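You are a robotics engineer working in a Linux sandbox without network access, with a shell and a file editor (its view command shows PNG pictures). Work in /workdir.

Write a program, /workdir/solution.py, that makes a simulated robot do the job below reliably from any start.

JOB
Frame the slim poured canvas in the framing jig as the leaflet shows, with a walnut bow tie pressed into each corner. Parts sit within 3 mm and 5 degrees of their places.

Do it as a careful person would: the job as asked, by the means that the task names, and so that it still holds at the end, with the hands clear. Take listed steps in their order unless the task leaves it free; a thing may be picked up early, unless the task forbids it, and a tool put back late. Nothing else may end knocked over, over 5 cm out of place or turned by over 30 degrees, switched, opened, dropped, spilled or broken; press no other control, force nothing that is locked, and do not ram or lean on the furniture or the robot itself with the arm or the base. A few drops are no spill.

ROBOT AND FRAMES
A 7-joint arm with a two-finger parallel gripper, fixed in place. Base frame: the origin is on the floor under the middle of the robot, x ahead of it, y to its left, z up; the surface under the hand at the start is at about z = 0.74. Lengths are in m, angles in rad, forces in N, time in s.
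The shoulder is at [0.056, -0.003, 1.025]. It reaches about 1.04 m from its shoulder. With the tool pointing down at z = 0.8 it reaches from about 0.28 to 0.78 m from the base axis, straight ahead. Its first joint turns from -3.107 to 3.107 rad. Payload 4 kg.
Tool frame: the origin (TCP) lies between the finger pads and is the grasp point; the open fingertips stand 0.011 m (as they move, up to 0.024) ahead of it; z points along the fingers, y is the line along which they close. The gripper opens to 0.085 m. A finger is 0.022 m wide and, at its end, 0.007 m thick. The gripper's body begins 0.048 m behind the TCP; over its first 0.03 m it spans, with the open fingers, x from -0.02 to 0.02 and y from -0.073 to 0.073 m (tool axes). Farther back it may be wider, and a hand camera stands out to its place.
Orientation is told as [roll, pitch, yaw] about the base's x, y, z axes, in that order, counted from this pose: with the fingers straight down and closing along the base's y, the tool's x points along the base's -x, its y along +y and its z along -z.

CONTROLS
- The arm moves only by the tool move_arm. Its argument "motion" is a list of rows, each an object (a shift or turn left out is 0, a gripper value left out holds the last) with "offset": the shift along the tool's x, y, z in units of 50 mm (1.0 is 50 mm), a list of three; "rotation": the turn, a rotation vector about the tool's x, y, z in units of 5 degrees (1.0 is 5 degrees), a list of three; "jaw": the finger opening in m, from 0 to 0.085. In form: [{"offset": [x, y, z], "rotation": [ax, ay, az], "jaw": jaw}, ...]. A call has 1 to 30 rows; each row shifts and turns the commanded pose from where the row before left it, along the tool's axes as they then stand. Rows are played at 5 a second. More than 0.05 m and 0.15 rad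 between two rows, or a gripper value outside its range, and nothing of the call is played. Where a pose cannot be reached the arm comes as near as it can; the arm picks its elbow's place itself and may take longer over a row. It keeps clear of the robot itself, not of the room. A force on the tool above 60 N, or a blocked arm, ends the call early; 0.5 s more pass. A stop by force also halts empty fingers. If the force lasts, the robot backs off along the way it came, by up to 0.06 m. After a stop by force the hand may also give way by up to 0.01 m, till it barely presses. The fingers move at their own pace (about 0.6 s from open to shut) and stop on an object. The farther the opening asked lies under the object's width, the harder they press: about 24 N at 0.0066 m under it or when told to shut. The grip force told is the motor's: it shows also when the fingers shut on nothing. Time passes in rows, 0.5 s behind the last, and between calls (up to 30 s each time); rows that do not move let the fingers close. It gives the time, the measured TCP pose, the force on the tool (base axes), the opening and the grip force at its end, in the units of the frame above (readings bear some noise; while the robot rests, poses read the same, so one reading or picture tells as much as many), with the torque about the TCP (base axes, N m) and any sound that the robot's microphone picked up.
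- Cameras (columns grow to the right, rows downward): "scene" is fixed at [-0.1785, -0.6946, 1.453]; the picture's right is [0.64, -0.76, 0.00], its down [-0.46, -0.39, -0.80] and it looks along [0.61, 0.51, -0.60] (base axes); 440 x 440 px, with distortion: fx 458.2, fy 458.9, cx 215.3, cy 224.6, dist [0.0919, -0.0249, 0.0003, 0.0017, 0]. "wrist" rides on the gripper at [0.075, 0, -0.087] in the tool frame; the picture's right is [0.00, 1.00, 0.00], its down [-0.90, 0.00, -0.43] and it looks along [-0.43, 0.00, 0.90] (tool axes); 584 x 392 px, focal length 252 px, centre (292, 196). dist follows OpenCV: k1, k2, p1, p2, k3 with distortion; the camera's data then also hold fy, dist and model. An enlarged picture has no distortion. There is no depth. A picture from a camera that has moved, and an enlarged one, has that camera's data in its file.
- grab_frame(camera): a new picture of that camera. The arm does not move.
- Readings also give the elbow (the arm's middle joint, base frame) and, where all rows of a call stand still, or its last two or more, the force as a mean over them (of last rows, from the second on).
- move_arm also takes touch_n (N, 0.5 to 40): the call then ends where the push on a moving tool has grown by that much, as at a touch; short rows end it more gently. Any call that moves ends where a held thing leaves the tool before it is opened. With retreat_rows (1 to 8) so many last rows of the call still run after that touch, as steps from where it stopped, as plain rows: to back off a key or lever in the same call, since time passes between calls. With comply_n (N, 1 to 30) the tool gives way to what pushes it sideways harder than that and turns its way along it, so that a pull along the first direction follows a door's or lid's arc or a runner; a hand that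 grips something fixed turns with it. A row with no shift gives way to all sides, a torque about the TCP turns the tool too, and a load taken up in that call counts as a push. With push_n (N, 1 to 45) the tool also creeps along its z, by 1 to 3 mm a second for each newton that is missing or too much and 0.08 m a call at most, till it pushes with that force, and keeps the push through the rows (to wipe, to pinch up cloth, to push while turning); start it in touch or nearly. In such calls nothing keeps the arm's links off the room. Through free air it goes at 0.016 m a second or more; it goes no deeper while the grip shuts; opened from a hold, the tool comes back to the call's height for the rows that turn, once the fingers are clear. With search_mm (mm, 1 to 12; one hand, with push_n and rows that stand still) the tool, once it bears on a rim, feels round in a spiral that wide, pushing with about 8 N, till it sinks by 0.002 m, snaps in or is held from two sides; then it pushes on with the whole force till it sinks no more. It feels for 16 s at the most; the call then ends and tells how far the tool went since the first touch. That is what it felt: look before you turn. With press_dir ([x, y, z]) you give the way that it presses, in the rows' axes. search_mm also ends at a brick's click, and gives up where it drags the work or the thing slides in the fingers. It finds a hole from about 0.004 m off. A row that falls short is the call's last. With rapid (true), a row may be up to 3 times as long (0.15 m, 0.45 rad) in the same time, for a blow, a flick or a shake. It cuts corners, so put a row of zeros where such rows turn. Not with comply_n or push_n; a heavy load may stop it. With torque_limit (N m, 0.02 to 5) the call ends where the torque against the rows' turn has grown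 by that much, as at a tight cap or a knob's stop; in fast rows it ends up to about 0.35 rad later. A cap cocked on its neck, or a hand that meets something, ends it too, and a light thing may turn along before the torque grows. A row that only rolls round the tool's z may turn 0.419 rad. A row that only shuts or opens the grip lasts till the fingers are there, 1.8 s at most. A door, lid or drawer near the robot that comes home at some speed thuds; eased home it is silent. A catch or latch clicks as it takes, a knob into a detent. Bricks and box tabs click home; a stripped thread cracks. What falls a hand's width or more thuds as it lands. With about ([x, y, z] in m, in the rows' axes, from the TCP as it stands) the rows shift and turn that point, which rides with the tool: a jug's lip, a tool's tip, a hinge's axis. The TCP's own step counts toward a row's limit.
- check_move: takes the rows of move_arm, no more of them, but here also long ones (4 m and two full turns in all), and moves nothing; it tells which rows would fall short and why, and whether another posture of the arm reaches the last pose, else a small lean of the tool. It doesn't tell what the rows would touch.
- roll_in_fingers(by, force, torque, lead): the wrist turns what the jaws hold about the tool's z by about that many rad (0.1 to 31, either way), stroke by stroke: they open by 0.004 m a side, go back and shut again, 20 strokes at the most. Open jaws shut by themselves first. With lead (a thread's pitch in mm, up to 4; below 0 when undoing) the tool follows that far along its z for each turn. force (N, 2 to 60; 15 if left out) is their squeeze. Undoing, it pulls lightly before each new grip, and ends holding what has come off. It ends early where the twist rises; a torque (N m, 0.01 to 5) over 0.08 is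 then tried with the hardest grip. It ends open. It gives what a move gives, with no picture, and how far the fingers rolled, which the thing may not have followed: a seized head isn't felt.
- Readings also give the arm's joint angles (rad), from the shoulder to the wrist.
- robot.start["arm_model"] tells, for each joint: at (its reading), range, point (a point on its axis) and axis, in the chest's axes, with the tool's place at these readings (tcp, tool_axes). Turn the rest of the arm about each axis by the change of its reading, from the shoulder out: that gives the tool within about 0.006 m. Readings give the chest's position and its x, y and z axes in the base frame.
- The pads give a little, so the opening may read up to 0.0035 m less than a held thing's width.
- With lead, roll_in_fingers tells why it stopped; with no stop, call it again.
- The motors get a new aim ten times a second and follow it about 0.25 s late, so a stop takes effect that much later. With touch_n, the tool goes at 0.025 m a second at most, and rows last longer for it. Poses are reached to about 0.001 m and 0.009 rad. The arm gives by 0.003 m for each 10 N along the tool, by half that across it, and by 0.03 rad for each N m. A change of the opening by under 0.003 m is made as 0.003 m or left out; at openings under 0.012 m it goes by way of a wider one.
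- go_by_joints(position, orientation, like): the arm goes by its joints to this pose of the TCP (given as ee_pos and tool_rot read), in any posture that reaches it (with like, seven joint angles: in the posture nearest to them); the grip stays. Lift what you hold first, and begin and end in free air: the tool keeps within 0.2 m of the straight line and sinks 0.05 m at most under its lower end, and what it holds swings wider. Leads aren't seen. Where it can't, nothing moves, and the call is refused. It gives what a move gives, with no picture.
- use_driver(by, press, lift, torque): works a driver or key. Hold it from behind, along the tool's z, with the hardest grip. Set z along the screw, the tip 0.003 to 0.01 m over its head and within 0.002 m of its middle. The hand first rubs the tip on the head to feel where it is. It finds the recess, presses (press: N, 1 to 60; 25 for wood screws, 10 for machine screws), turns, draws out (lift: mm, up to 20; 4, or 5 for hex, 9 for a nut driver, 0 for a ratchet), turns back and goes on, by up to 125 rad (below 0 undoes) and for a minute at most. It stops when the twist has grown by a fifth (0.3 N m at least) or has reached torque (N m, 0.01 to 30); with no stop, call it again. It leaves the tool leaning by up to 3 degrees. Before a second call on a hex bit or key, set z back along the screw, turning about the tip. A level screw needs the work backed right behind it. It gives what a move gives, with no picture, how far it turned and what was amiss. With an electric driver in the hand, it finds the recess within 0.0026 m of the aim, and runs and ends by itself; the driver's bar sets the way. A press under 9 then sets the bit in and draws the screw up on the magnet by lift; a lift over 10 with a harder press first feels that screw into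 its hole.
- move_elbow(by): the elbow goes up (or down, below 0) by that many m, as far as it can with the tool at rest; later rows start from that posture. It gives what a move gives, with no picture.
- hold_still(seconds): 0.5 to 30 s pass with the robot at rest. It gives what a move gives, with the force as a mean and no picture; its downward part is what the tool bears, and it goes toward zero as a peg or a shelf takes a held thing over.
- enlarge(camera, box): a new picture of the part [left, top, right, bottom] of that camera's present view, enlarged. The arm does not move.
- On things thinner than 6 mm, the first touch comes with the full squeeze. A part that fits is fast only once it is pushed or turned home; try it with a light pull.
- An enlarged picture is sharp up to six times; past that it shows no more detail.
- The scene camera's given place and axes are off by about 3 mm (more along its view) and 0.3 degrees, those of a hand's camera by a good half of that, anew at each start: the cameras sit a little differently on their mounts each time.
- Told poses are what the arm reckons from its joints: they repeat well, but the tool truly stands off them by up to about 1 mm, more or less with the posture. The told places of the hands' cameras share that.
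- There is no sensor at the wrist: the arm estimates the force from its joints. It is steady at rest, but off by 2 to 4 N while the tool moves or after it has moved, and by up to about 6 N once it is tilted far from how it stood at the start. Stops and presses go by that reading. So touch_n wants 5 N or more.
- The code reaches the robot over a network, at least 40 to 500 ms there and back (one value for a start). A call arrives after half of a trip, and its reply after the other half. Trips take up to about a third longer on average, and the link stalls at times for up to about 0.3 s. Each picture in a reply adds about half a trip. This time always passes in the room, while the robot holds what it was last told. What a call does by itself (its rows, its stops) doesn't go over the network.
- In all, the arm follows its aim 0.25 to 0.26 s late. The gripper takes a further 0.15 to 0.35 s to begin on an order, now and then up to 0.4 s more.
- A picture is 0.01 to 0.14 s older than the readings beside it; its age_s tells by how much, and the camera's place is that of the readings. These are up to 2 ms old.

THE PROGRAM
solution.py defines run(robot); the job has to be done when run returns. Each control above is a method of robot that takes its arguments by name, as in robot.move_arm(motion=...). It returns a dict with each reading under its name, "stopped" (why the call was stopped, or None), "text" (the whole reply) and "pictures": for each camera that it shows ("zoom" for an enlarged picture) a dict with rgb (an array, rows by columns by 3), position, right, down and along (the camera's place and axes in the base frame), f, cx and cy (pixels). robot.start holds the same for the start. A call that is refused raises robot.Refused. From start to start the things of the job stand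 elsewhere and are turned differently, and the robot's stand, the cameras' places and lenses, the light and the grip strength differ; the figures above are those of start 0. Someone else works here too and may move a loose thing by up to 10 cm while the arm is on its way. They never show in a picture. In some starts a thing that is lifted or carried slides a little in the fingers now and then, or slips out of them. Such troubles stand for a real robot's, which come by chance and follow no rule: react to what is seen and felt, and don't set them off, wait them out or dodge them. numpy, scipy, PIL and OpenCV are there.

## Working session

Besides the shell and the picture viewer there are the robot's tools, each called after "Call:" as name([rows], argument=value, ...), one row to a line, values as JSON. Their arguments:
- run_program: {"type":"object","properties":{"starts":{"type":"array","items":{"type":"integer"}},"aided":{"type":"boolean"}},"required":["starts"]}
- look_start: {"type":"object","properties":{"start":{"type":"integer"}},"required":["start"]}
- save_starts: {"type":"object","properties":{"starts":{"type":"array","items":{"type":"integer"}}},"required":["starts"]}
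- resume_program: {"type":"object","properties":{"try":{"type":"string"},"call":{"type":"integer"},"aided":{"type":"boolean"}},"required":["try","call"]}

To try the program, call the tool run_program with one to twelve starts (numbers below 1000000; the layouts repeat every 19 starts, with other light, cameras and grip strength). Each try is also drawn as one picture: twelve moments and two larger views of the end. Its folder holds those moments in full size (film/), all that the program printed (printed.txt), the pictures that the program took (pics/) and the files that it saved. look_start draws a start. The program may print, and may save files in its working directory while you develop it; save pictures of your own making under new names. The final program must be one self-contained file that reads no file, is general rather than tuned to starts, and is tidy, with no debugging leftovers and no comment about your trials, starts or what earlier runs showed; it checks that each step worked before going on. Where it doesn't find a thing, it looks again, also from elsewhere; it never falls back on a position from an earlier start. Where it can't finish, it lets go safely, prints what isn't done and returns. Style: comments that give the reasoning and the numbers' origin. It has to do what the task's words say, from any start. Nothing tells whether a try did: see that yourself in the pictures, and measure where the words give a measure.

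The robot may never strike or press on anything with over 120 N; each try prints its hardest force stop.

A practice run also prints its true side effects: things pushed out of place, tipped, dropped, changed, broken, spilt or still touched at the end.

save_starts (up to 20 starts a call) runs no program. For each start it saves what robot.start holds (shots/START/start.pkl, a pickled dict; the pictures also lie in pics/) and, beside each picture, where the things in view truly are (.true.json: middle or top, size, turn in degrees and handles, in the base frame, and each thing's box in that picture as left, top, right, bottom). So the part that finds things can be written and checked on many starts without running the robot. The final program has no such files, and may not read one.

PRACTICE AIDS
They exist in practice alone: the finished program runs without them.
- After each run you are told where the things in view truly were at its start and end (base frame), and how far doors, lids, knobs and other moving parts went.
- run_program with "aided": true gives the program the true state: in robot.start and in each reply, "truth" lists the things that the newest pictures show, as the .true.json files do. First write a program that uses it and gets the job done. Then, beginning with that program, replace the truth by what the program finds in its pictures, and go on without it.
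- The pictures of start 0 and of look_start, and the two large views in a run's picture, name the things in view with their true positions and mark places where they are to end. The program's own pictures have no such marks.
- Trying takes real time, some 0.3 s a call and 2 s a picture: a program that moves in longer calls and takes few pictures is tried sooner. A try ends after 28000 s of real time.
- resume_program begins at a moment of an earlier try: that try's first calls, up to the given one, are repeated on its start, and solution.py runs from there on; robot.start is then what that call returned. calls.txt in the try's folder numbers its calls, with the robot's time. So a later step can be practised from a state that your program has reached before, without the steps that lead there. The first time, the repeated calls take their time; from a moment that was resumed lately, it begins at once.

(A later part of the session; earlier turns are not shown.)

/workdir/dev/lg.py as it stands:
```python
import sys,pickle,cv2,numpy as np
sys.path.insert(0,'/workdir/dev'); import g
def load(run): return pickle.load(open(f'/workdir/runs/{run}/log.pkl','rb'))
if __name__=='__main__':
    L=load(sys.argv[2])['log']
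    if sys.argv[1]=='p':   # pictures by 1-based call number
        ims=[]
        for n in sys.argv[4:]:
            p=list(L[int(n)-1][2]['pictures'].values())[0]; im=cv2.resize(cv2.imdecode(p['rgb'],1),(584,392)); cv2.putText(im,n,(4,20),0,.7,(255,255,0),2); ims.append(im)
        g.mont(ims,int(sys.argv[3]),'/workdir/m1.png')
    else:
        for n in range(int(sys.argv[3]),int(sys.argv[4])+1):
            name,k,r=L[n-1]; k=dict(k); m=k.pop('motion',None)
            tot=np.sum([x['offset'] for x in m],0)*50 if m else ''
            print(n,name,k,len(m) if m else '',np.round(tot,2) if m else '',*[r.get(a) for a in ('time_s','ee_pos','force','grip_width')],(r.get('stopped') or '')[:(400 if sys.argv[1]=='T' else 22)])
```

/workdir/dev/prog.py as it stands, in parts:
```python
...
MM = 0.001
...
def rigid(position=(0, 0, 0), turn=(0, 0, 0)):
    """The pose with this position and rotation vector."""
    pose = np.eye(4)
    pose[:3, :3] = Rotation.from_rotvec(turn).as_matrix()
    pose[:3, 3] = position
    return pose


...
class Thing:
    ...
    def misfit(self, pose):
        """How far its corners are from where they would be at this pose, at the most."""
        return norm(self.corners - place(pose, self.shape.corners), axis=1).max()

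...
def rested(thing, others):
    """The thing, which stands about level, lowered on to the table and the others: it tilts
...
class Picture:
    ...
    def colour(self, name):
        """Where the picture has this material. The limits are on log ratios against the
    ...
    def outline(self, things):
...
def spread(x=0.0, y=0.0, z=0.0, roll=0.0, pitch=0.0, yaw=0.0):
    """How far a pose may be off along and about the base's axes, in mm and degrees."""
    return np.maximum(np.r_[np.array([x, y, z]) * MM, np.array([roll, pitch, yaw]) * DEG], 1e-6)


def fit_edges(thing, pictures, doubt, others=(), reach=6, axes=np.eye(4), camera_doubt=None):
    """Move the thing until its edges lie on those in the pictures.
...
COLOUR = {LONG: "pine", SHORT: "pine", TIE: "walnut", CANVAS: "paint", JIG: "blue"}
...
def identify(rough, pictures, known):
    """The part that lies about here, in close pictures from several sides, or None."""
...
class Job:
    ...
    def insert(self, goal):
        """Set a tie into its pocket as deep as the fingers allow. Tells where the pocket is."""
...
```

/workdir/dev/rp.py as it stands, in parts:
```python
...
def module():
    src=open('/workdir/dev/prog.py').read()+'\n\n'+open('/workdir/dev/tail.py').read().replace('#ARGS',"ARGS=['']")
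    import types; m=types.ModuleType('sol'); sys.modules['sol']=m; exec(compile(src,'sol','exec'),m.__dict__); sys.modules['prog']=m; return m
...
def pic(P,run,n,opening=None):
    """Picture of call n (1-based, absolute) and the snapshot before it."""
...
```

View /workdir/m1.png

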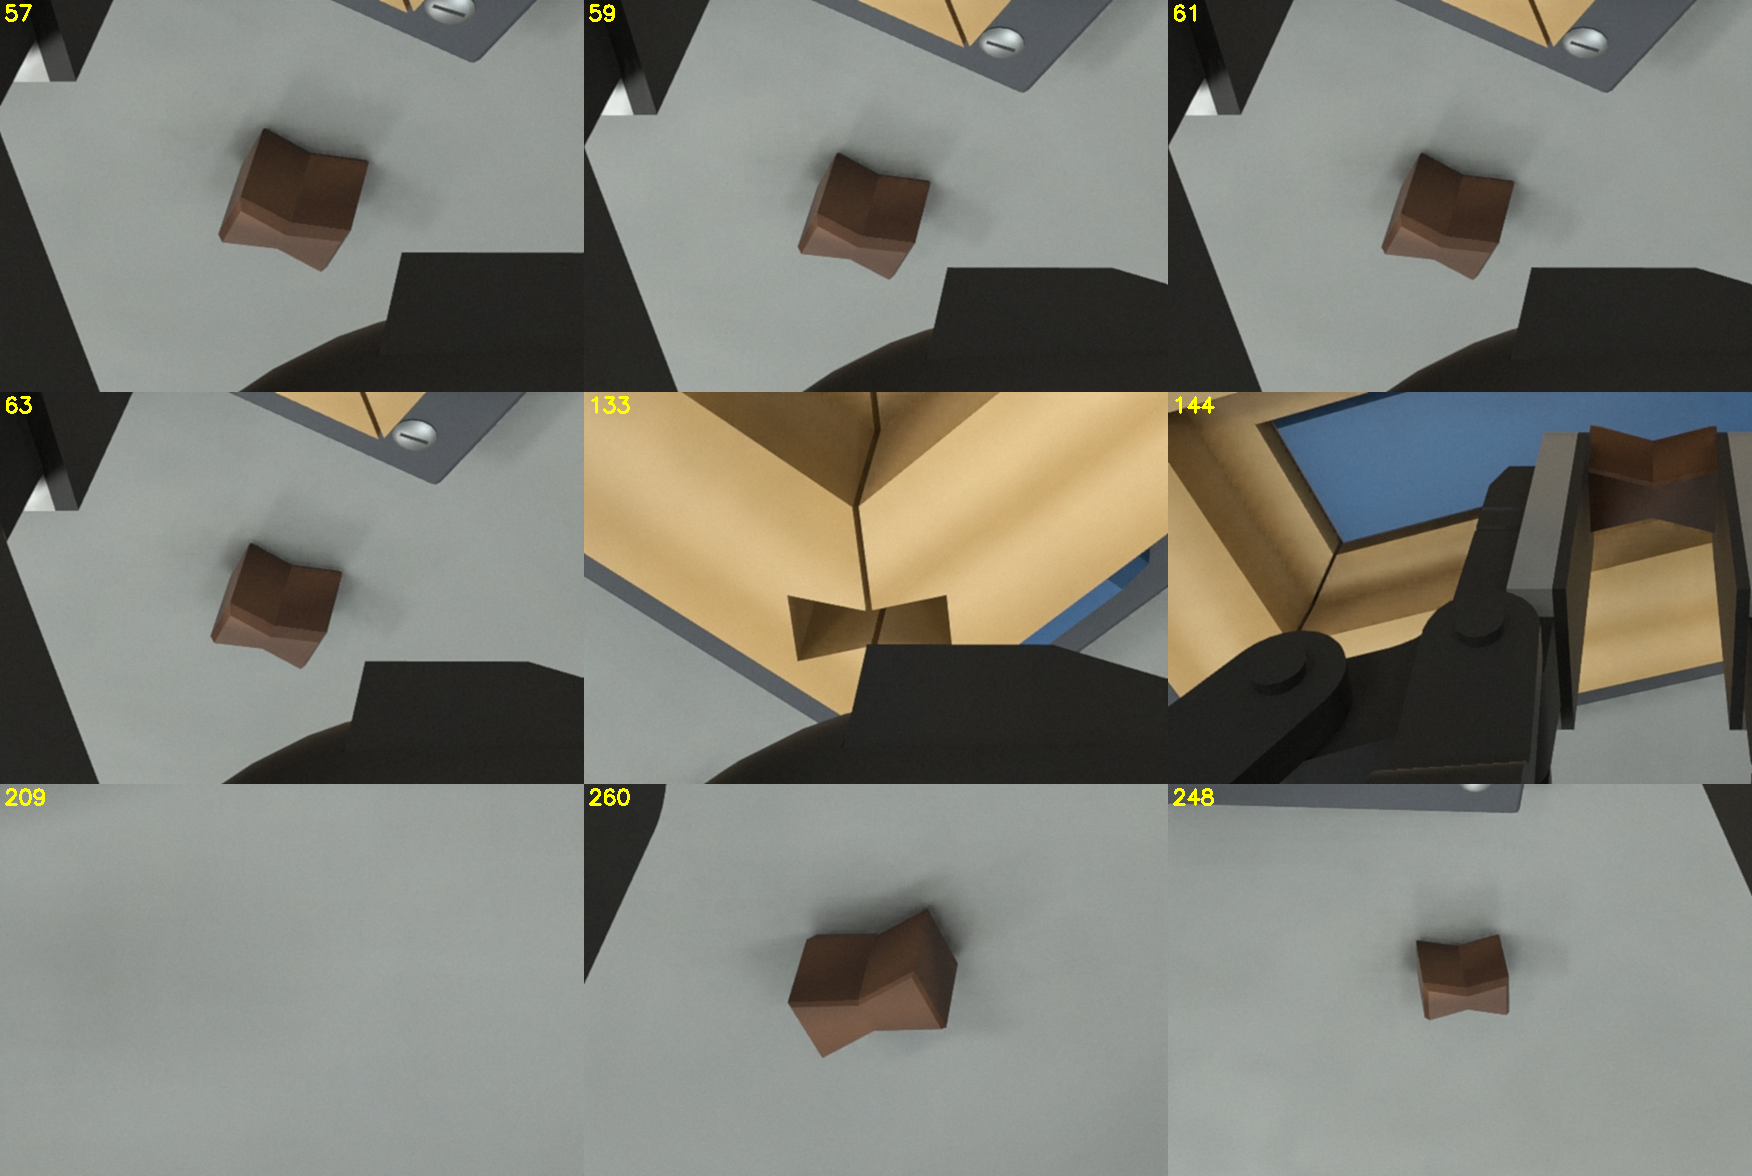

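```bash
cd /workdir && tail -22 runs/015_start4/notes.txt | cut -c1-170; python - <<'EOF'
import sys; sys.path.insert(0,'dev'); import lg,numpy as np
L=lg.load('015_start4')['log']
for n in range(312,340):
    name,k,r=L[n-1]
    if 'ee_pos' in r: print(n,name,len(k.get('motion',[])),{a:b for a,b in k.items() if a!='motion'},r['ee_pos'],r['tool_rot'],r['joint angles'],r['stopped'],r['grip_width'])
L=lg.load('020_start4')['log']
for n in (14,54,56): print(L[n-1][2]['joint angles'])
print(L[55][2]['text'])
EOF
```

```text
266   peck 0 [0.50 -0.58] [0.56 -0.86] -0.50 [-2.70 -1.40 11.10] None
270   peck 2.10 [0.29 2.03] [0.57 1.61] -0.50 [-1.50 0.70 1.70] stopped in row 2: th
274   peck -1.50 [0.28 -1.36] [0.56 -1.93] -0.80 [0.80 -2.20 1.00] stopped in row 2: th
277   peck 0.30 [0.00 0.48] [0.07 0.27] -0.70 [-2.70 -1.30 11.20] None
281   peck 0.90 [-0.07 0.97] [0.29 0.48] -0.70 [-1.90 0.50 2.20] stopped in row 2: th
287   peck -0.30 [0.64 0.26] [1.13 -0.58] -0.80 [-4.70 -1.40 10.40] None
288 SURPRISE a bow tie does not go into its pocket
292 down stopped in row 2: th [-0.14 -0.33 0.60]
314 survey 16869 c[0.809 0.255] b[0.465 0.058] b[ 0.728 -0.412]
314 MOVE bow tie 0 [465.01 58.09] -> [548.78 68.89] skew 0.00 lean 0.00 cost 0.00
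316 look bow tie 0.87 336 [-0.23 -0.68 -1.57]
319 look bow tie 0.78 471 [0.11 -0.15 -0.07]
320 grip 19.90 [0.35 0.54 -1.06 -0.17 -0.11 -0.05]
323 held 0.65 267 [0.38 -0.03 -0.00 0.33 -0.02 0.06]
323  halves 0.82 [1.49 -0.58] 0.86 [1.39 1.38]
325   peck 0.30 [-0.19 0.20] [0.09 -0.47] -1.90 [-3.50 0.00 7.70] None
331   peck 0.90 [-0.04 1.33] [0.31 0.91] -0.50 [-4.20 0.30 11.10] None
333 SURPRISE the arm stopped: stopped in row 1: the held thing left the tool; the commanded pose is now the measured one
356 survey 17352 c[0.81  0.255] b[ 0.729 -0.412] b[0.677 0.451]
356 MOVE bow tie None [728.51 -411.72] -> [618.38 -342.40] skew 0.00 lean 15.00 cost 0.75
358 look bow tie 0.00 346 [3.21 -0.97 -0.00]
358 SURPRISE the bow tie is not where it was
313 move_arm 5 {} [0.2137, -0.4745, 1.0807] [-0.002, 0.002, 0.315] [-0.855, 0.503, 0.726, 1.178, -0.323, 1.573, -1.312] None 0.0852
315 move_arm 23 {} [0.4651, 0.0584, 0.8227] [0.003, 0.0, 2.388] [0.19, 0.552, 0.07, 1.944, -0.056, 0.649, -0.84] None 0.0852
317 move_arm 2 {} [0.4652, 0.057, 0.8123] [0.003, -0.002, 2.36] [0.19, 0.574, 0.075, 1.951, -0.066, 0.623, -0.855] None 0.0343
318 move_arm 2 {'touch_n': 6} [0.4652, 0.0567, 0.7723] [0.005, -0.002, 2.36] [0.183, 0.661, 0.066, 1.977, -0.08, 0.511, -0.843] None 0.0343
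320 move_arm 1 {} [0.4654, 0.0568, 0.7728] [0.003, -0.002, 2.36] [0.183, 0.66, 0.066, 1.977, -0.08, 0.511, -0.843] None 0.0199
321 move_arm 3 {} [0.4654, 0.0575, 0.8223] [0.003, 0.0, 2.36] [0.197, 0.552, 0.082, 1.944, -0.068, 0.651, -0.853] None 0.0199
322 move_arm 4 {} [0.5497, 0.0686, 0.8249] [0.003, 0.0, 2.36] [0.194, 0.686, 0.091, 1.644, -0.075, 0.819, -0.855] None 0.0199
324 move_arm 3 {} [0.5491, 0.0699, 0.8049] [0.002, 0.004, 2.36] [0.199, 0.716, 0.089, 1.665, -0.079, 0.763, -0.855] None 0.0199
325 move_arm 2 {'touch_n': 12} [0.5497, 0.0696, 0.8009] [0.0, 0.005, 2.36] [0.197, 0.724, 0.089, 1.667, -0.08, 0.752, -0.855] None 0.0199
326 move_arm 2 {} [0.5489, 0.0694, 0.8074] [0.002, 0.004, 2.36] [0.199, 0.712, 0.091, 1.663, -0.08, 0.768, -0.855] None 0.0199
327 move_arm 3 {} [0.549, 0.0695, 0.8052] [0.002, 0.004, 2.36] [0.199, 0.716, 0.091, 1.665, -0.08, 0.763, -0.855] None 0.0199
328 move_arm 3 {} [0.5484, 0.0709, 0.8054] [0.002, 0.004, 2.36] [0.201, 0.716, 0.091, 1.665, -0.08, 0.764, -0.857] None 0.0199
329 move_arm 3 {} [0.5484, 0.0709, 0.8047] [0.002, 0.004, 2.36] [0.201, 0.716, 0.091, 1.667, -0.08, 0.763, -0.857] None 0.0199
330 move_arm 3 {} [0.5484, 0.0708, 0.805] [0.002, 0.004, 2.36] [0.201, 0.716, 0.091, 1.667, -0.08, 0.763, -0.857] None 0.0199
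331 move_arm 2 {'touch_n': 12} [0.5489, 0.0707, 0.8023] [0.0, 0.004, 2.36] [0.201, 0.721, 0.091, 1.667, -0.082, 0.756, -0.855] None 0.0199
332 move_arm 2 {} [0.5491, 0.0705, 0.807] [0.002, 0.004, 2.36] [0.201, 0.712, 0.093, 1.663, -0.08, 0.768, -0.855] None 0.0161
333 move_arm 3 {} [0.5493, 0.0706, 0.8071] [0.002, 0.004, 2.36] [0.201, 0.712, 0.093, 1.663, -0.08, 0.768, -0.855] stopped in row 1: the held thing left the tool; the commanded pose is now the measured one 0.0
334 move_arm 3 {} [0.5492, 0.0707, 0.807] [0.002, 0.004, 2.36] [0.201, 0.712, 0.093, 1.663, -0.08, 0.768, -0.855] None 0.0
335 move_arm 1 {} [0.5492, 0.0706, 0.807] [0.002, 0.004, 2.36] [0.201, 0.712, 0.093, 1.663, -0.08, 0.768, -0.855] None 0.012
336 move_arm 2 {} [0.549, 0.0703, 0.8312] [0.0, 0.005, 2.36] [0.204, 0.672, 0.098, 1.646, -0.077, 0.826, -0.859] None 0.012
337 move_arm 9 {} [0.5491, 0.07, 1.0809] [0.0, 0.0, 2.358] [0.213, 0.442, 0.124, 1.178, -0.052, 1.525, -0.881] None 0.0852
338 move_arm 13 {} [0.4335, 0.4163, 1.0795] [-0.004, 0.0, 2.412] [0.859, 0.62, 0.049, 0.881, -0.028, 1.637, -1.55] None 0.0852
339 move_elbow 0 {'by': 0.3} [0.4338, 0.4159, 1.0796] [-0.004, 0.0, 2.412] [0.857, 0.62, 0.049, 0.883, -0.028, 1.637, -1.548] None 0.0852
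[2.206, -0.349, -2.592, 1.367, -0.173, 1.471, -1.358]
[2.869, -0.705, -3.081, 1.597, -0.059, 0.845, -0.426]
[3.063, -0.693, -3.056, 1.628, -0.084, 0.824, -0.749]
time_s: 657.1
ee_pos: [0.5571, -0.0393, 0.8244]
tool_rot: [-0.003, -0.005, 2.192]
force: [-3.1, -1.4, 0.6]
wrist_torque: [0.26, -0.32, 0.06]
grip_width: 0.0852
grip_force: 0.1
joint angles: [3.063, -0.693, -3.056, 1.628, -0.084, 0.824, -0.749]
elbow: [0.33, -0.003, 1.3479]
out of reach, approached as far as the arm can: row 3 (row 3: joint 1, 3 at its end (1 is at the shoulder); short by 0.014 m and 0.017 rad)
joints allow a turn about the tool's z of: [2.269, -3.665]
chest position: [0.0, -0.0001, 1.0249]
chest axes: [[1.0, 0.0001, 0.0], [-0.0001, 1.0, 0.0], [0.0, 0.0, 1.0]]
```

```bash
cd /workdir && python - <<'EOF'
import sys,glob; sys.path.insert(0,'dev'); import lg,numpy as np
for run in ['014_start0']+[f'015_start{i}' for i in (1,2,4,5,6,7)]+['017_start4','018_start5','019_start7','021_start6']:
    L=lg.load(run)['log']; J=np.array([r['joint angles'] for _,_,r in L if 'joint angles' in r]); E=np.array([r['elbow'] for _,_,r in L if 'elbow' in r])
    short=[(i+1,r['text'].split('out of reach')[1][:110]) for i,(_,_,r) in enumerate(L) if 'out of reach' in r['text']]
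    print(run,J.min(0),J.max(0),E[:,2].min(),short[:3])
EOF
cut -c1-200 runs/021_start6/notes.txt; python - <<'EOF'
import sys; sys.path.insert(0,'/workdir/dev'); import lg
L=lg.load('018_start5')['log']
for n in (117,118,119): print(L[n-1][0],L[n-1][2]['text'])
EOF
```

```text
014_start0 [-1.396  0.258 -1.204  0.901 -0.033  0.675 -2.323] [0.501 1.141 0.077 2.185 1.196 1.564 1.59 ] 1.2031 [(3, ', approached as far as the arm can: row 1\nchest position: [-0.0002, -0.0001, 1.0247]\nchest axes: [[1.0, 0.0, 0')]
015_start1 [-0.958  0.393 -1.11   0.342 -1.004  0.209 -2.66 ] [1.468 1.316 1.103 2.4   0.44  1.744 2.414] 1.1281 [(3, ', approached as far as the arm can: row 1\nchest position: [-0.0001, 0.0001, 1.0247]\nchest axes: [[1.0, 0.0, 0.'), (184, ', approached as far as the arm can: row 1\nchest position: [-0.0, -0.0001, 1.0249]\nchest axes: [[1.0, 0.0, 0.0]')]
015_start2 [-0.686  0.281 -0.204  0.325 -0.906  0.298 -2.199] [1.435 1.44  1.058 2.29  0.607 1.66  2.765] 1.0781 [(3, ', approached as far as the arm can: row 1\nchest position: [0.0001, 0.0001, 1.0248]\nchest axes: [[1.0, 0.0, 0.0'), (201, ', approached as far as the arm can: row 1\nchest position: [0.0001, 0.0001, 1.0248]\nchest axes: [[1.0, 0.0, 0.0')]
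015_start4 [-1.203  0.225 -1.054  0.525 -0.894  0.372 -2.838] [1.012 1.208 0.784 2.358 0.876 1.693 1.567] 1.173 [(3, ', approached as far as the arm can: row 1\nchest position: [0.0, -0.0001, 1.0249]\nchest axes: [[1.0, 0.0, 0.0],'), (112, ', approached as far as the arm can: row 1\nchest position: [0.0, -0.0001, 1.0249]\nchest axes: [[1.0, 0.0, 0.0],'), (203, ', approached as far as the arm can: row 1\nchest position: [0.0, -0.0001, 1.0249]\nchest axes: [[1.0, 0.0, 0.0],')]
015_start5 [-1.155  0.209 -0.85   0.349 -0.522  0.312 -2.834] [0.995 1.438 0.604 2.208 0.674 1.719 1.487] 1.085 [(3, ', approached as far as the arm can: row 1\nchest position: [-0.0001, -0.0001, 1.0248]\nchest axes: [[1.0, 0.0, 0'), (56, ', approached as far as the arm can: row 1\nchest position: [-0.0001, -0.0001, 1.0248]\nchest axes: [[1.0, 0.0, 0'), (104, ', approached as far as the arm can: row 1\nchest position: [-0.0001, -0.0001, 1.0248]\nchest axes: [[1.0, 0.0, 0')]
015_start6 [-0.777  0.311 -0.778  0.281 -1.077  0.339 -1.93 ] [1.306 1.396 1.227 2.302 0.346 1.698 2.635] 1.092 [(3, ', approached as far as the arm can: row 1\nchest position: [0.0, 0.0, 1.0249]\nchest axes: [[1.0, 0.0, 0.0], [0.'), (39, ', approached as far as the arm can: row 1\nchest position: [0.0, 0.0, 1.0249]\nchest axes: [[1.0, 0.0, 0.0], [0.'), (236, ', approached as far as the arm can: row 1\nchest position: [0.0, 0.0, 1.0249]\nchest axes: [[1.0, 0.0, 0.0], [0.')]
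015_start7 [-1.028  0.237 -1.145  0.278 -0.799  0.384 -1.902] [1.136 1.33  0.941 2.381 0.534 1.724 2.517] 1.1279 [(3, ', approached as far as the arm can: row 1\nchest position: [-0.0001, 0.0001, 1.0247]\nchest axes: [[1.0, 0.0, 0.'), (39, ', approached as far as the arm can: row 1\nchest position: [-0.0001, 0.0001, 1.0247]\nchest axes: [[1.0, 0.0, 0.'), (159, ', approached as far as the arm can: row 1\nchest position: [-0.0001, 0.0001, 1.0247]\nchest axes: [[1.0, 0.0, 0.')]
017_start4 [-1.14   0.304 -1.051  0.321 -0.539  0.602 -2.028] [0.806 1.312 0.684 1.695 0.782 1.691 1.466] 1.1331 [(67, ', approached as far as the arm can: row 1\nchest position: [0.0, -0.0001, 1.0249]\nchest axes: [[1.0, 0.0, 0.0],'), (148, ', approached as far as the arm can: row 1\nchest position: [0.0, -0.0001, 1.0249]\nchest axes: [[1.0, 0.0, 0.0],'), (189, ', approached as far as the arm can: row 1\nchest position: [0.0, -0.0001, 1.0249]\nchest axes: [[1.0, 0.0, 0.0],')]
018_start5 [-1.154  0.309 -0.84   0.326 -0.592  0.34  -1.97 ] [1.075 1.459 1.072 1.611 0.543 1.719 2.068] 1.0701 [(5, ', approached as far as the arm can: row 1\nchest position: [-0.0001, -0.0001, 1.0248]\nchest axes: [[1.0, 0.0, 0'), (124, ', approached as far as the arm can: row 1\nchest position: [-0.0001, -0.0001, 1.0248]\nchest axes: [[1.0, 0.0, 0')]
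019_start7 [-1.007  0.447 -0.648  0.866 -0.353  0.73  -1.546] [0.859 0.988 0.599 1.684 0.517 1.688 1.211] 1.2559 [(5, ', approached as far as the arm can: row 1\nchest position: [-0.0001, 0.0001, 1.0247]\nchest axes: [[1.0, 0.0, 0.')]
021_start6 [-0.747  0.374 -0.354  0.86  -0.855  0.941 -1.782] [1.108 0.967 0.949 1.614 0.213 1.7   1.817] 1.26 [(5, ', approached as far as the arm can: row 1\nchest position: [0.0, 0.0, 1.0249]\nchest axes: [[1.0, 0.0, 0.0], [0.')]
286 survey 16687 c[0.575 0.026]
292 tie share 0.04
292 tie share 0.02
292 tie share 0.19
292 tie share 0.00
292 MOVE canvas 0 [574.69 26.23 750.00] -> [544.41 -180.00] skew 0.00 lean 0.00 cost 0.00
294 look canvas 0.64 247 [0.74 -1.20 1.84]
294 MOVE canvas 0 [576.06 25.90 750.00] -> [544.41 -180.00] skew 0.00 lean 0.00 cost 0.00
296 look canvas 0.71 250 [-0.01 0.33 -0.09]
299 look canvas 0.66 214 [-0.25 -0.93 0.34]
300 grip 54.30 [-0.01 0.43 -0.22 0.29 0.17 0.34]
303 held 0.95 174 [-0.49 -0.28 6.14 0.02 2.83 -0.44]
308 laid [-0.24 0.35 4.25 0.03 0.36 0.04] [2.20 -1.60 0.80]
311 held 0.91 174 [-0.15 -0.02 -0.16 0.00 0.11 0.02]
313 laid [0.37 -0.28 4.09 0.15 0.25 0.17] [0.40 1.50 -0.10]
316 held 0.94 174 [0.03 0.02 0.02 -0.00 -0.01 0.02]
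321 laid [-0.41 0.68 4.31 0.15 0.24 0.09] [1.30 -0.30 1.20]
324 held 0.93 174 [-0.02 -0.01 -0.02 0.00 0.03 0.03]
327 laid [-0.35 -0.32 3.99 0.15 0.27 0.10] [-3.40 -1.60 0.40]
331 in jig canvas 1.00 0.97 153 [-0.67 -0.23 -0.08 -0.03 -0.13 0.12]
337 tie share 0.05
337 tie share 0.03
337 tie share 0.20
337 tie share 0.01
337 in jig canvas 0.98 0.89 410 [-0.78 -0.32 0.01 -0.01 0.14 0.69]
enlarge 1.18 times; it has an f, cx and cy of its own
move_arm time_s: 539.3
ee_pos: [0.8431, 0.2069, 0.7777]
tool_rot: [-0.007, 0.531, 2.552]
force: [-0.8, 1.9, 7.6]
mean force: [-1.24, 1.23, 4.81]
wrist_torque: [-0.21, -0.02, 0.01]
grip_width: 0.0601
grip_force: 42.9
joint angles: [0.534, 1.354, 0.565, 0.494, -0.108, 1.044, -1.026]
elbow: [0.4179, 0.2041, 1.112]
joints allow a turn about the tool's z of: [2.094, -4.189]
chest position: [-0.0003, -0.0001, 1.0248]
chest axes: [[1.0, 0.0, 0.0002], [0.0, 1.0, 0.0], [-0.0002, 0.0, 1.0]]
move_arm time_s: 540.8
ee_pos: [0.8411, 0.2054, 0.8182]
tool_rot: [-0.002, 0.526, 2.555]
force: [-1.2, 0.9, 0.3]
wrist_torque: [-0.12, -0.01, 0.04]
grip_width: 0.0
grip_force: 31.0
joint angles: [0.529, 1.302, 0.559, 0.478, -0.103, 1.11, -1.0]
elbow: [0.4139, 0.1999, 1.1329]
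joints allow a turn about the tool's z of: [2.094, -4.189]
chest position: [-0.0001, -0.0001, 1.0248]
chest axes: [[1.0, 0.0, 0.0], [0.0, 1.0, 0.0], [0.0, 0.0, 1.0]]
stopped in row 3: the held thing left the tool; the commanded pose is now the measured one
```

```bash
cd /workdir && python dev/lg.py t 020_start4 192 197 | cut -c1-100; python dev/lg.py t 020_start4 302 307 | cut -c1-100;  grep -c . runs/020_start4/notes.txt; grep -E "examine" runs/020_start4/notes.txt | grep -v nothing | cut -c1-150; python dev/lg.py p 020_start4 3 193 195 197 303 305 307 244 246 248
```

```text
192 enlarge {'camera': 'wrist', 'box': [235, 125, 347, 201]}   None None None None 
193 move_arm {} 3 [ 21.88 -11.18 -28.15] 893.2 [0.7322, -0.5669, 0.9886] [-2.7, -0.2, 1.9] 0.0852 
194 enlarge {'camera': 'wrist', 'box': [234, 125, 347, 201]}   None None None None 
195 move_arm {} 30 [ -25.7  -183.61 -107.65] 900.9 [0.4925, -0.4457, 0.9885] [-1.6, 0.3, -0.9] 0.085
196 move_arm {} 12 [  22.77 -234.55   84.82] 904.1 [0.6637, -0.6397, 0.9887] [-1.3, -0.4, -0.5] 0.08
197 enlarge {'camera': 'wrist', 'box': [237, 126, 350, 202]}   None None None None 
302 enlarge {'camera': 'wrist', 'box': [108, 248, 235, 333]}   None None None None 
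303 move_arm {} 22 [584.95  78.14 -87.69] 1074.5 [0.6639, -0.6419, 0.9932] [-2.7, 0.2, 2.6] 0.0852 
304 enlarge {'camera': 'wrist', 'box': [238, 124, 350, 200]}   None None None None 
305 move_arm {} 30 [ -25.77  186.17 -108.79] 1082.1 [0.5287, -0.4058, 0.9933] [-2.7, 1.6, -0.1] 0.08
306 move_arm {} 12 [ 22.86 237.08  85.72] 1085.4 [0.7331, -0.568, 0.9927] [-1.9, 0.0, 2.5] 0.0852 
307 enlarge {'camera': 'wrist', 'box': [235, 127, 347, 202]}   None None None None 
342
533 examine bow tie [852.00 -748.00 777.00] [820.57 -790.84 747.73] [-0.97 -0.20 -0.12] -46.02
584 examine bow tie [514.44 171.47 750.00] [515.90 167.54 750.08] [-0.01 -0.07 1.00] 8.61
643 examine bow tie [852.00 -752.00 780.00] [817.89 -790.53 749.82] [-0.96 -0.15 -0.24] -63.98
691 examine bow tie [533.94 151.97 777.00] [514.96 171.71 747.00] [0.00 0.00 1.00] 8.03
810 examine bow tie [854.00 -752.00 777.00] [816.99 -790.00 751.73] [-0.95 -0.14 -0.27] -67.55
858 examine bow tie [532.44 151.97 777.00] [515.73 169.02 748.96] [0.00 -0.08 1.00] 8.12
1031 examine bow tie [834.00 -778.00 777.00] [821.75 -801.37 746.33] [-0.99 -0.01 -0.17] -110.00
1079 examine bow tie [532.44 151.97 780.00] [514.91 171.57 747.00] [-0.00 0.00 1.00] 7.73
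1138 examine bow tie [856.00 -752.00 777.00] [818.27 -790.82 748.82] [-0.96 -0.15 -0.24] -63.44
1186 examine bow tie [533.94 150.47 780.00] [514.77 171.63 747.00] [0.00 0.00 1.00] 8.22
1305 examine bow tie [854.00 -752.00 777.00] [815.50 -793.52 746.10] [0.12 0.27 0.95] 155.67
1353 examine bow tie [514.44 171.47 747.00] [515.40 169.51 747.00] [-0.00 0.00 1.00] 8.00
1472 examine bow tie [852.00 -752.00 780.00] [813.92 -787.83 749.55] [0.23 0.19 0.95] 154.34
1520 examine bow tie [533.94 151.97 777.00] [514.91 171.49 747.00] [0.00 0.00 1.00] 8.43
1693 examine bow tie [836.00 -778.00 777.00] [815.85 -778.27 768.33] [0.04 -0.09 1.00] 89.50Traceback (most recent call last):
  File "/workdir/dev/lg.py", line 9, in <module>
    p=list(L[int(n)-1][2]['pictures'].values())[0]; im=cv2.resize(cv2.imdecode(p['rgb'],1),(584,392)); cv2.putText(im,n,(4,20),0,.7,(255,255,0),2); ims.append(im)
      ~~~~~~~~~~~~~~~~~~~~~~~~~~~~~~~~~~~~~~~~~^^^
IndexError: list index out of range
```

View /workdir/m1.png

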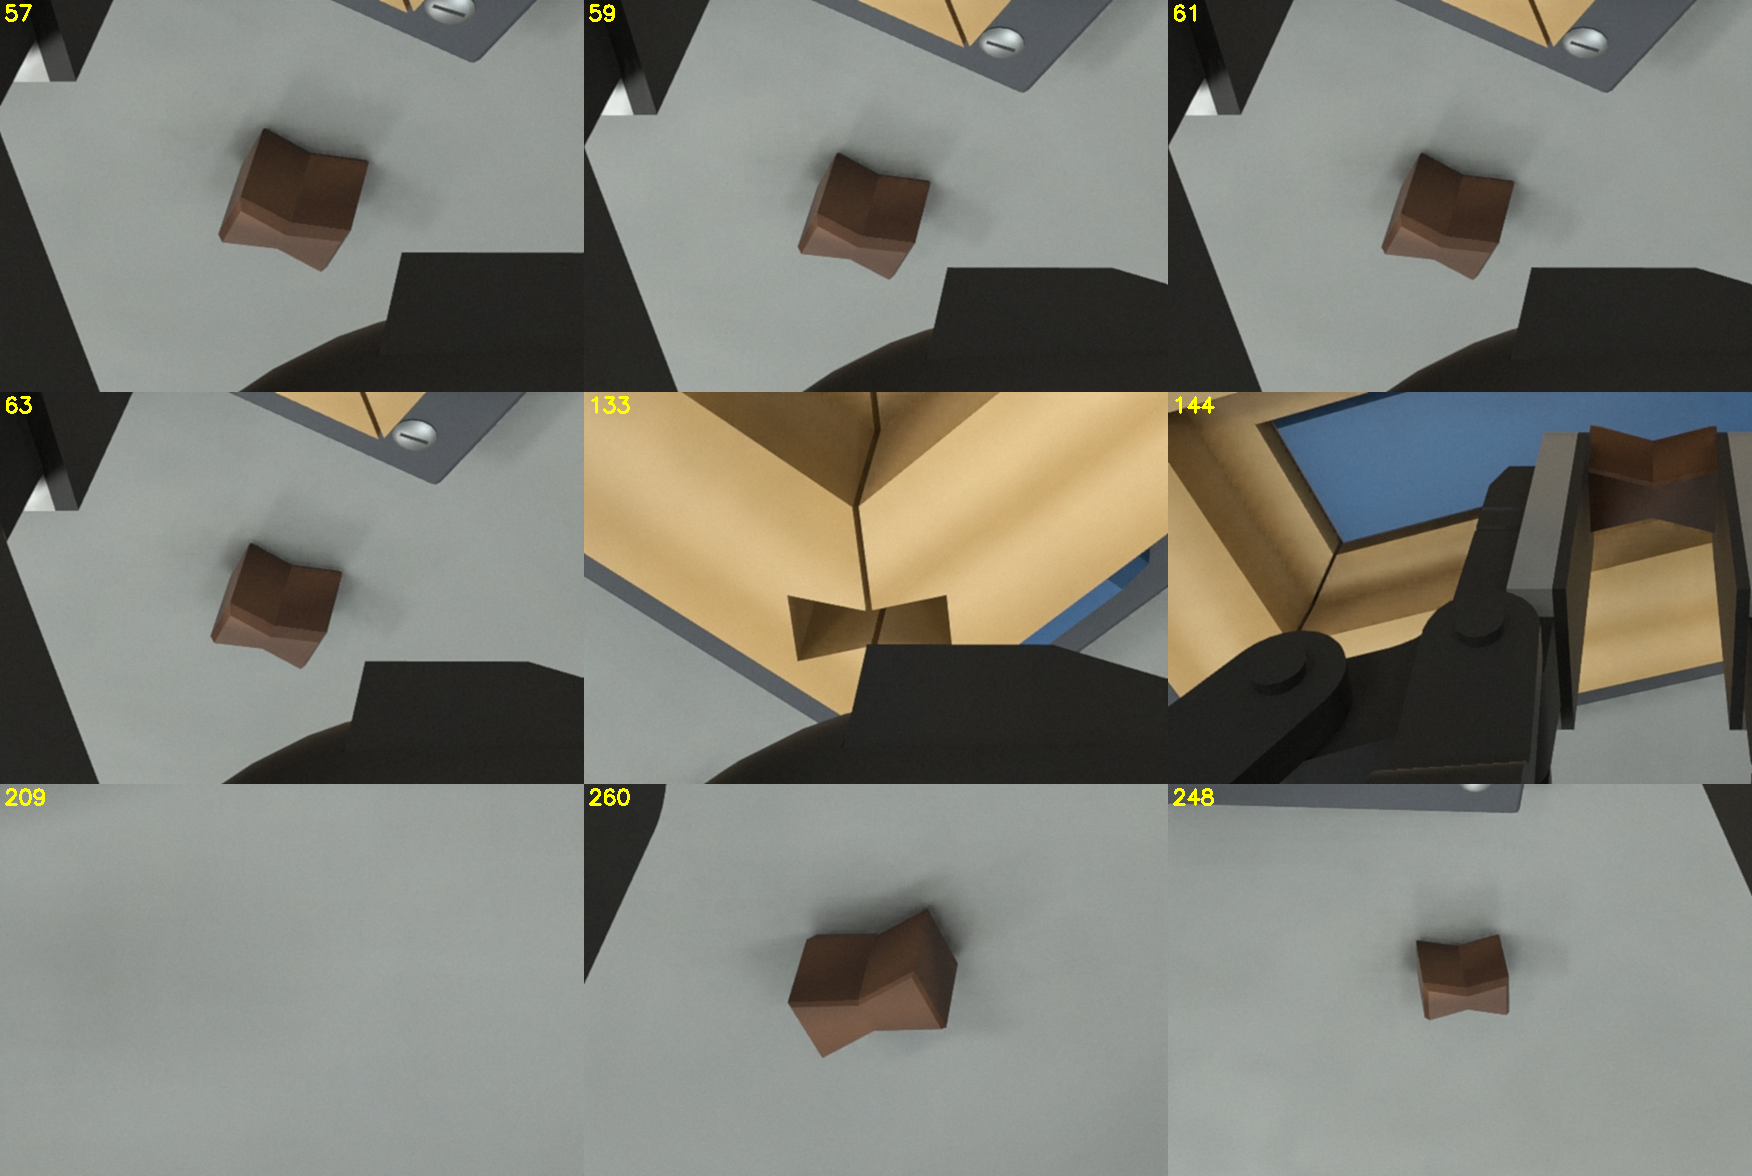

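```bash
cd /workdir && python dev/lg.py p 020_start4 3 192 194 197
```

```text
(no output)
```

View /workdir/m1.png

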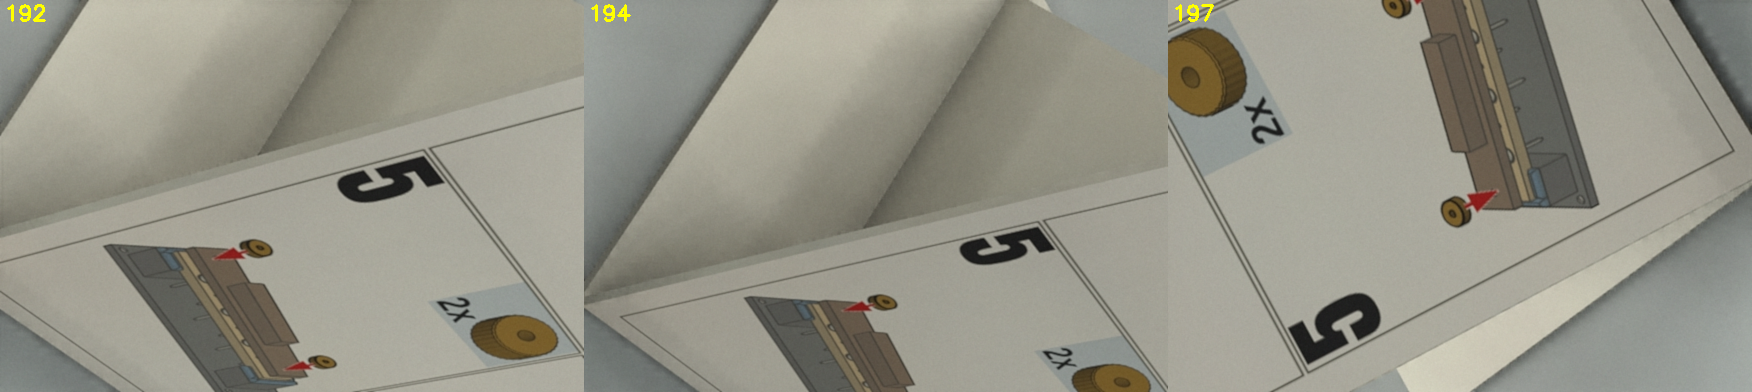

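```bash
cd /workdir && cat > dev/t_id4.py <<'EOF'
import sys,re,time; sys.path.insert(0,'dev')
import rp,lg,g,numpy as np,pickle
P=rp.module(); globals().update({k:v for k,v in vars(P).items() if not k.startswith('_')})
for run in sys.argv[1:]:
  D=lg.load(run); base=D['snap'][1] if D.get('snap') else 0; L=D['log']; cnt=0
  for l in open(f'runs/{run}/notes.txt'):
    if ' examine ' not in l or cnt>13: continue
    cnt+=1
    n=int(l.split()[0]); kind=l.split('examine ')[1].split(' [')[0]; mid=np.array(l.split('[')[1].split(']')[0].split(),float)*MM
    ns=[i for i in range(n-9,n+1) if L[i-base-1][0] in ('enlarge','grab_frame')][-3:]
    pics=[rp.pic(P,run,i)[0] for i in ns]; s=rp.pic(P,run,ns[0])[1]; known=[Thing(*s['jig'])]+[Thing(*x) for x in s['fitted'].values()]
    rough=Thing(kind,np.eye(4)); rough=Thing(kind,rigid(mid-rough.middle))
    t0=time.time(); t=identify(rough,pics,known)
    if t is None: print(n,kind,mid,'none'); continue
    f=fit_edges(t,pics,spread(),known,reach=2)
    sh=[]
    for p in pics:
        m=p.outline([t])*p.clear*(1-p.outline([]))>0; sh.append(p.colour(COLOUR[kind])[m].mean() if m.any() else -1)
    print(n,kind,(t.middle*1e3).round(1),'support %.2f'%f.support,f.seen,'colour',np.round(sh,2),'rest %.1f'%(t.misfit(rested(t,known).pose)*1e3),'%.1fs'%(time.time()-t0))
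EOF
python dev/t_id4.py 018_start5 019_start7 020_start4 2>&1 | grep -v Warn
```

```text
274 bow tie [ 606.3 -289.4  746. ] support 0.73 523 colour [0.93 0.95 0.94] rest 0.0 3.3s
400 canvas [698.3 153.2 750. ] support 0.90 434 colour [0.96 0.96 0.95] rest 0.0 2.9s
356 canvas [615.7  48.8 774.5] support 0.94 374 colour [0.97 0.98 0.99] rest 4.9 2.8s
399 bow tie [0.51372 0.1722  0.747  ] none
432 bow tie [0.51744 0.15647 0.762  ] none
438 bow tie [0.52344 0.13097 0.78   ] none
438 bow tie [ 0.9   -0.774  0.747] none
443 bow tie [ 0.874 -0.76   0.765] none
450 bow tie [0.514 0.174 0.75 ] none
517 bow tie [0.51894 0.15647 0.762  ] none
523 bow tie [0.52644 0.13247 0.777  ] none
523 bow tie [ 0.876 -0.798  0.747] none
528 bow tie [ 0.852 -0.786  0.765] none
533 bow tie [ 0.852 -0.748  0.777] none
551 bow tie [ 0.46825 -0.03231  0.747  ] none
584 bow tie [515.9 167.5 750.1] support 0.63 548 colour [0.91 0.9  0.9 ] rest 3.6 10.2s
632 bow tie [0.51444 0.17297 0.75   ] none
```

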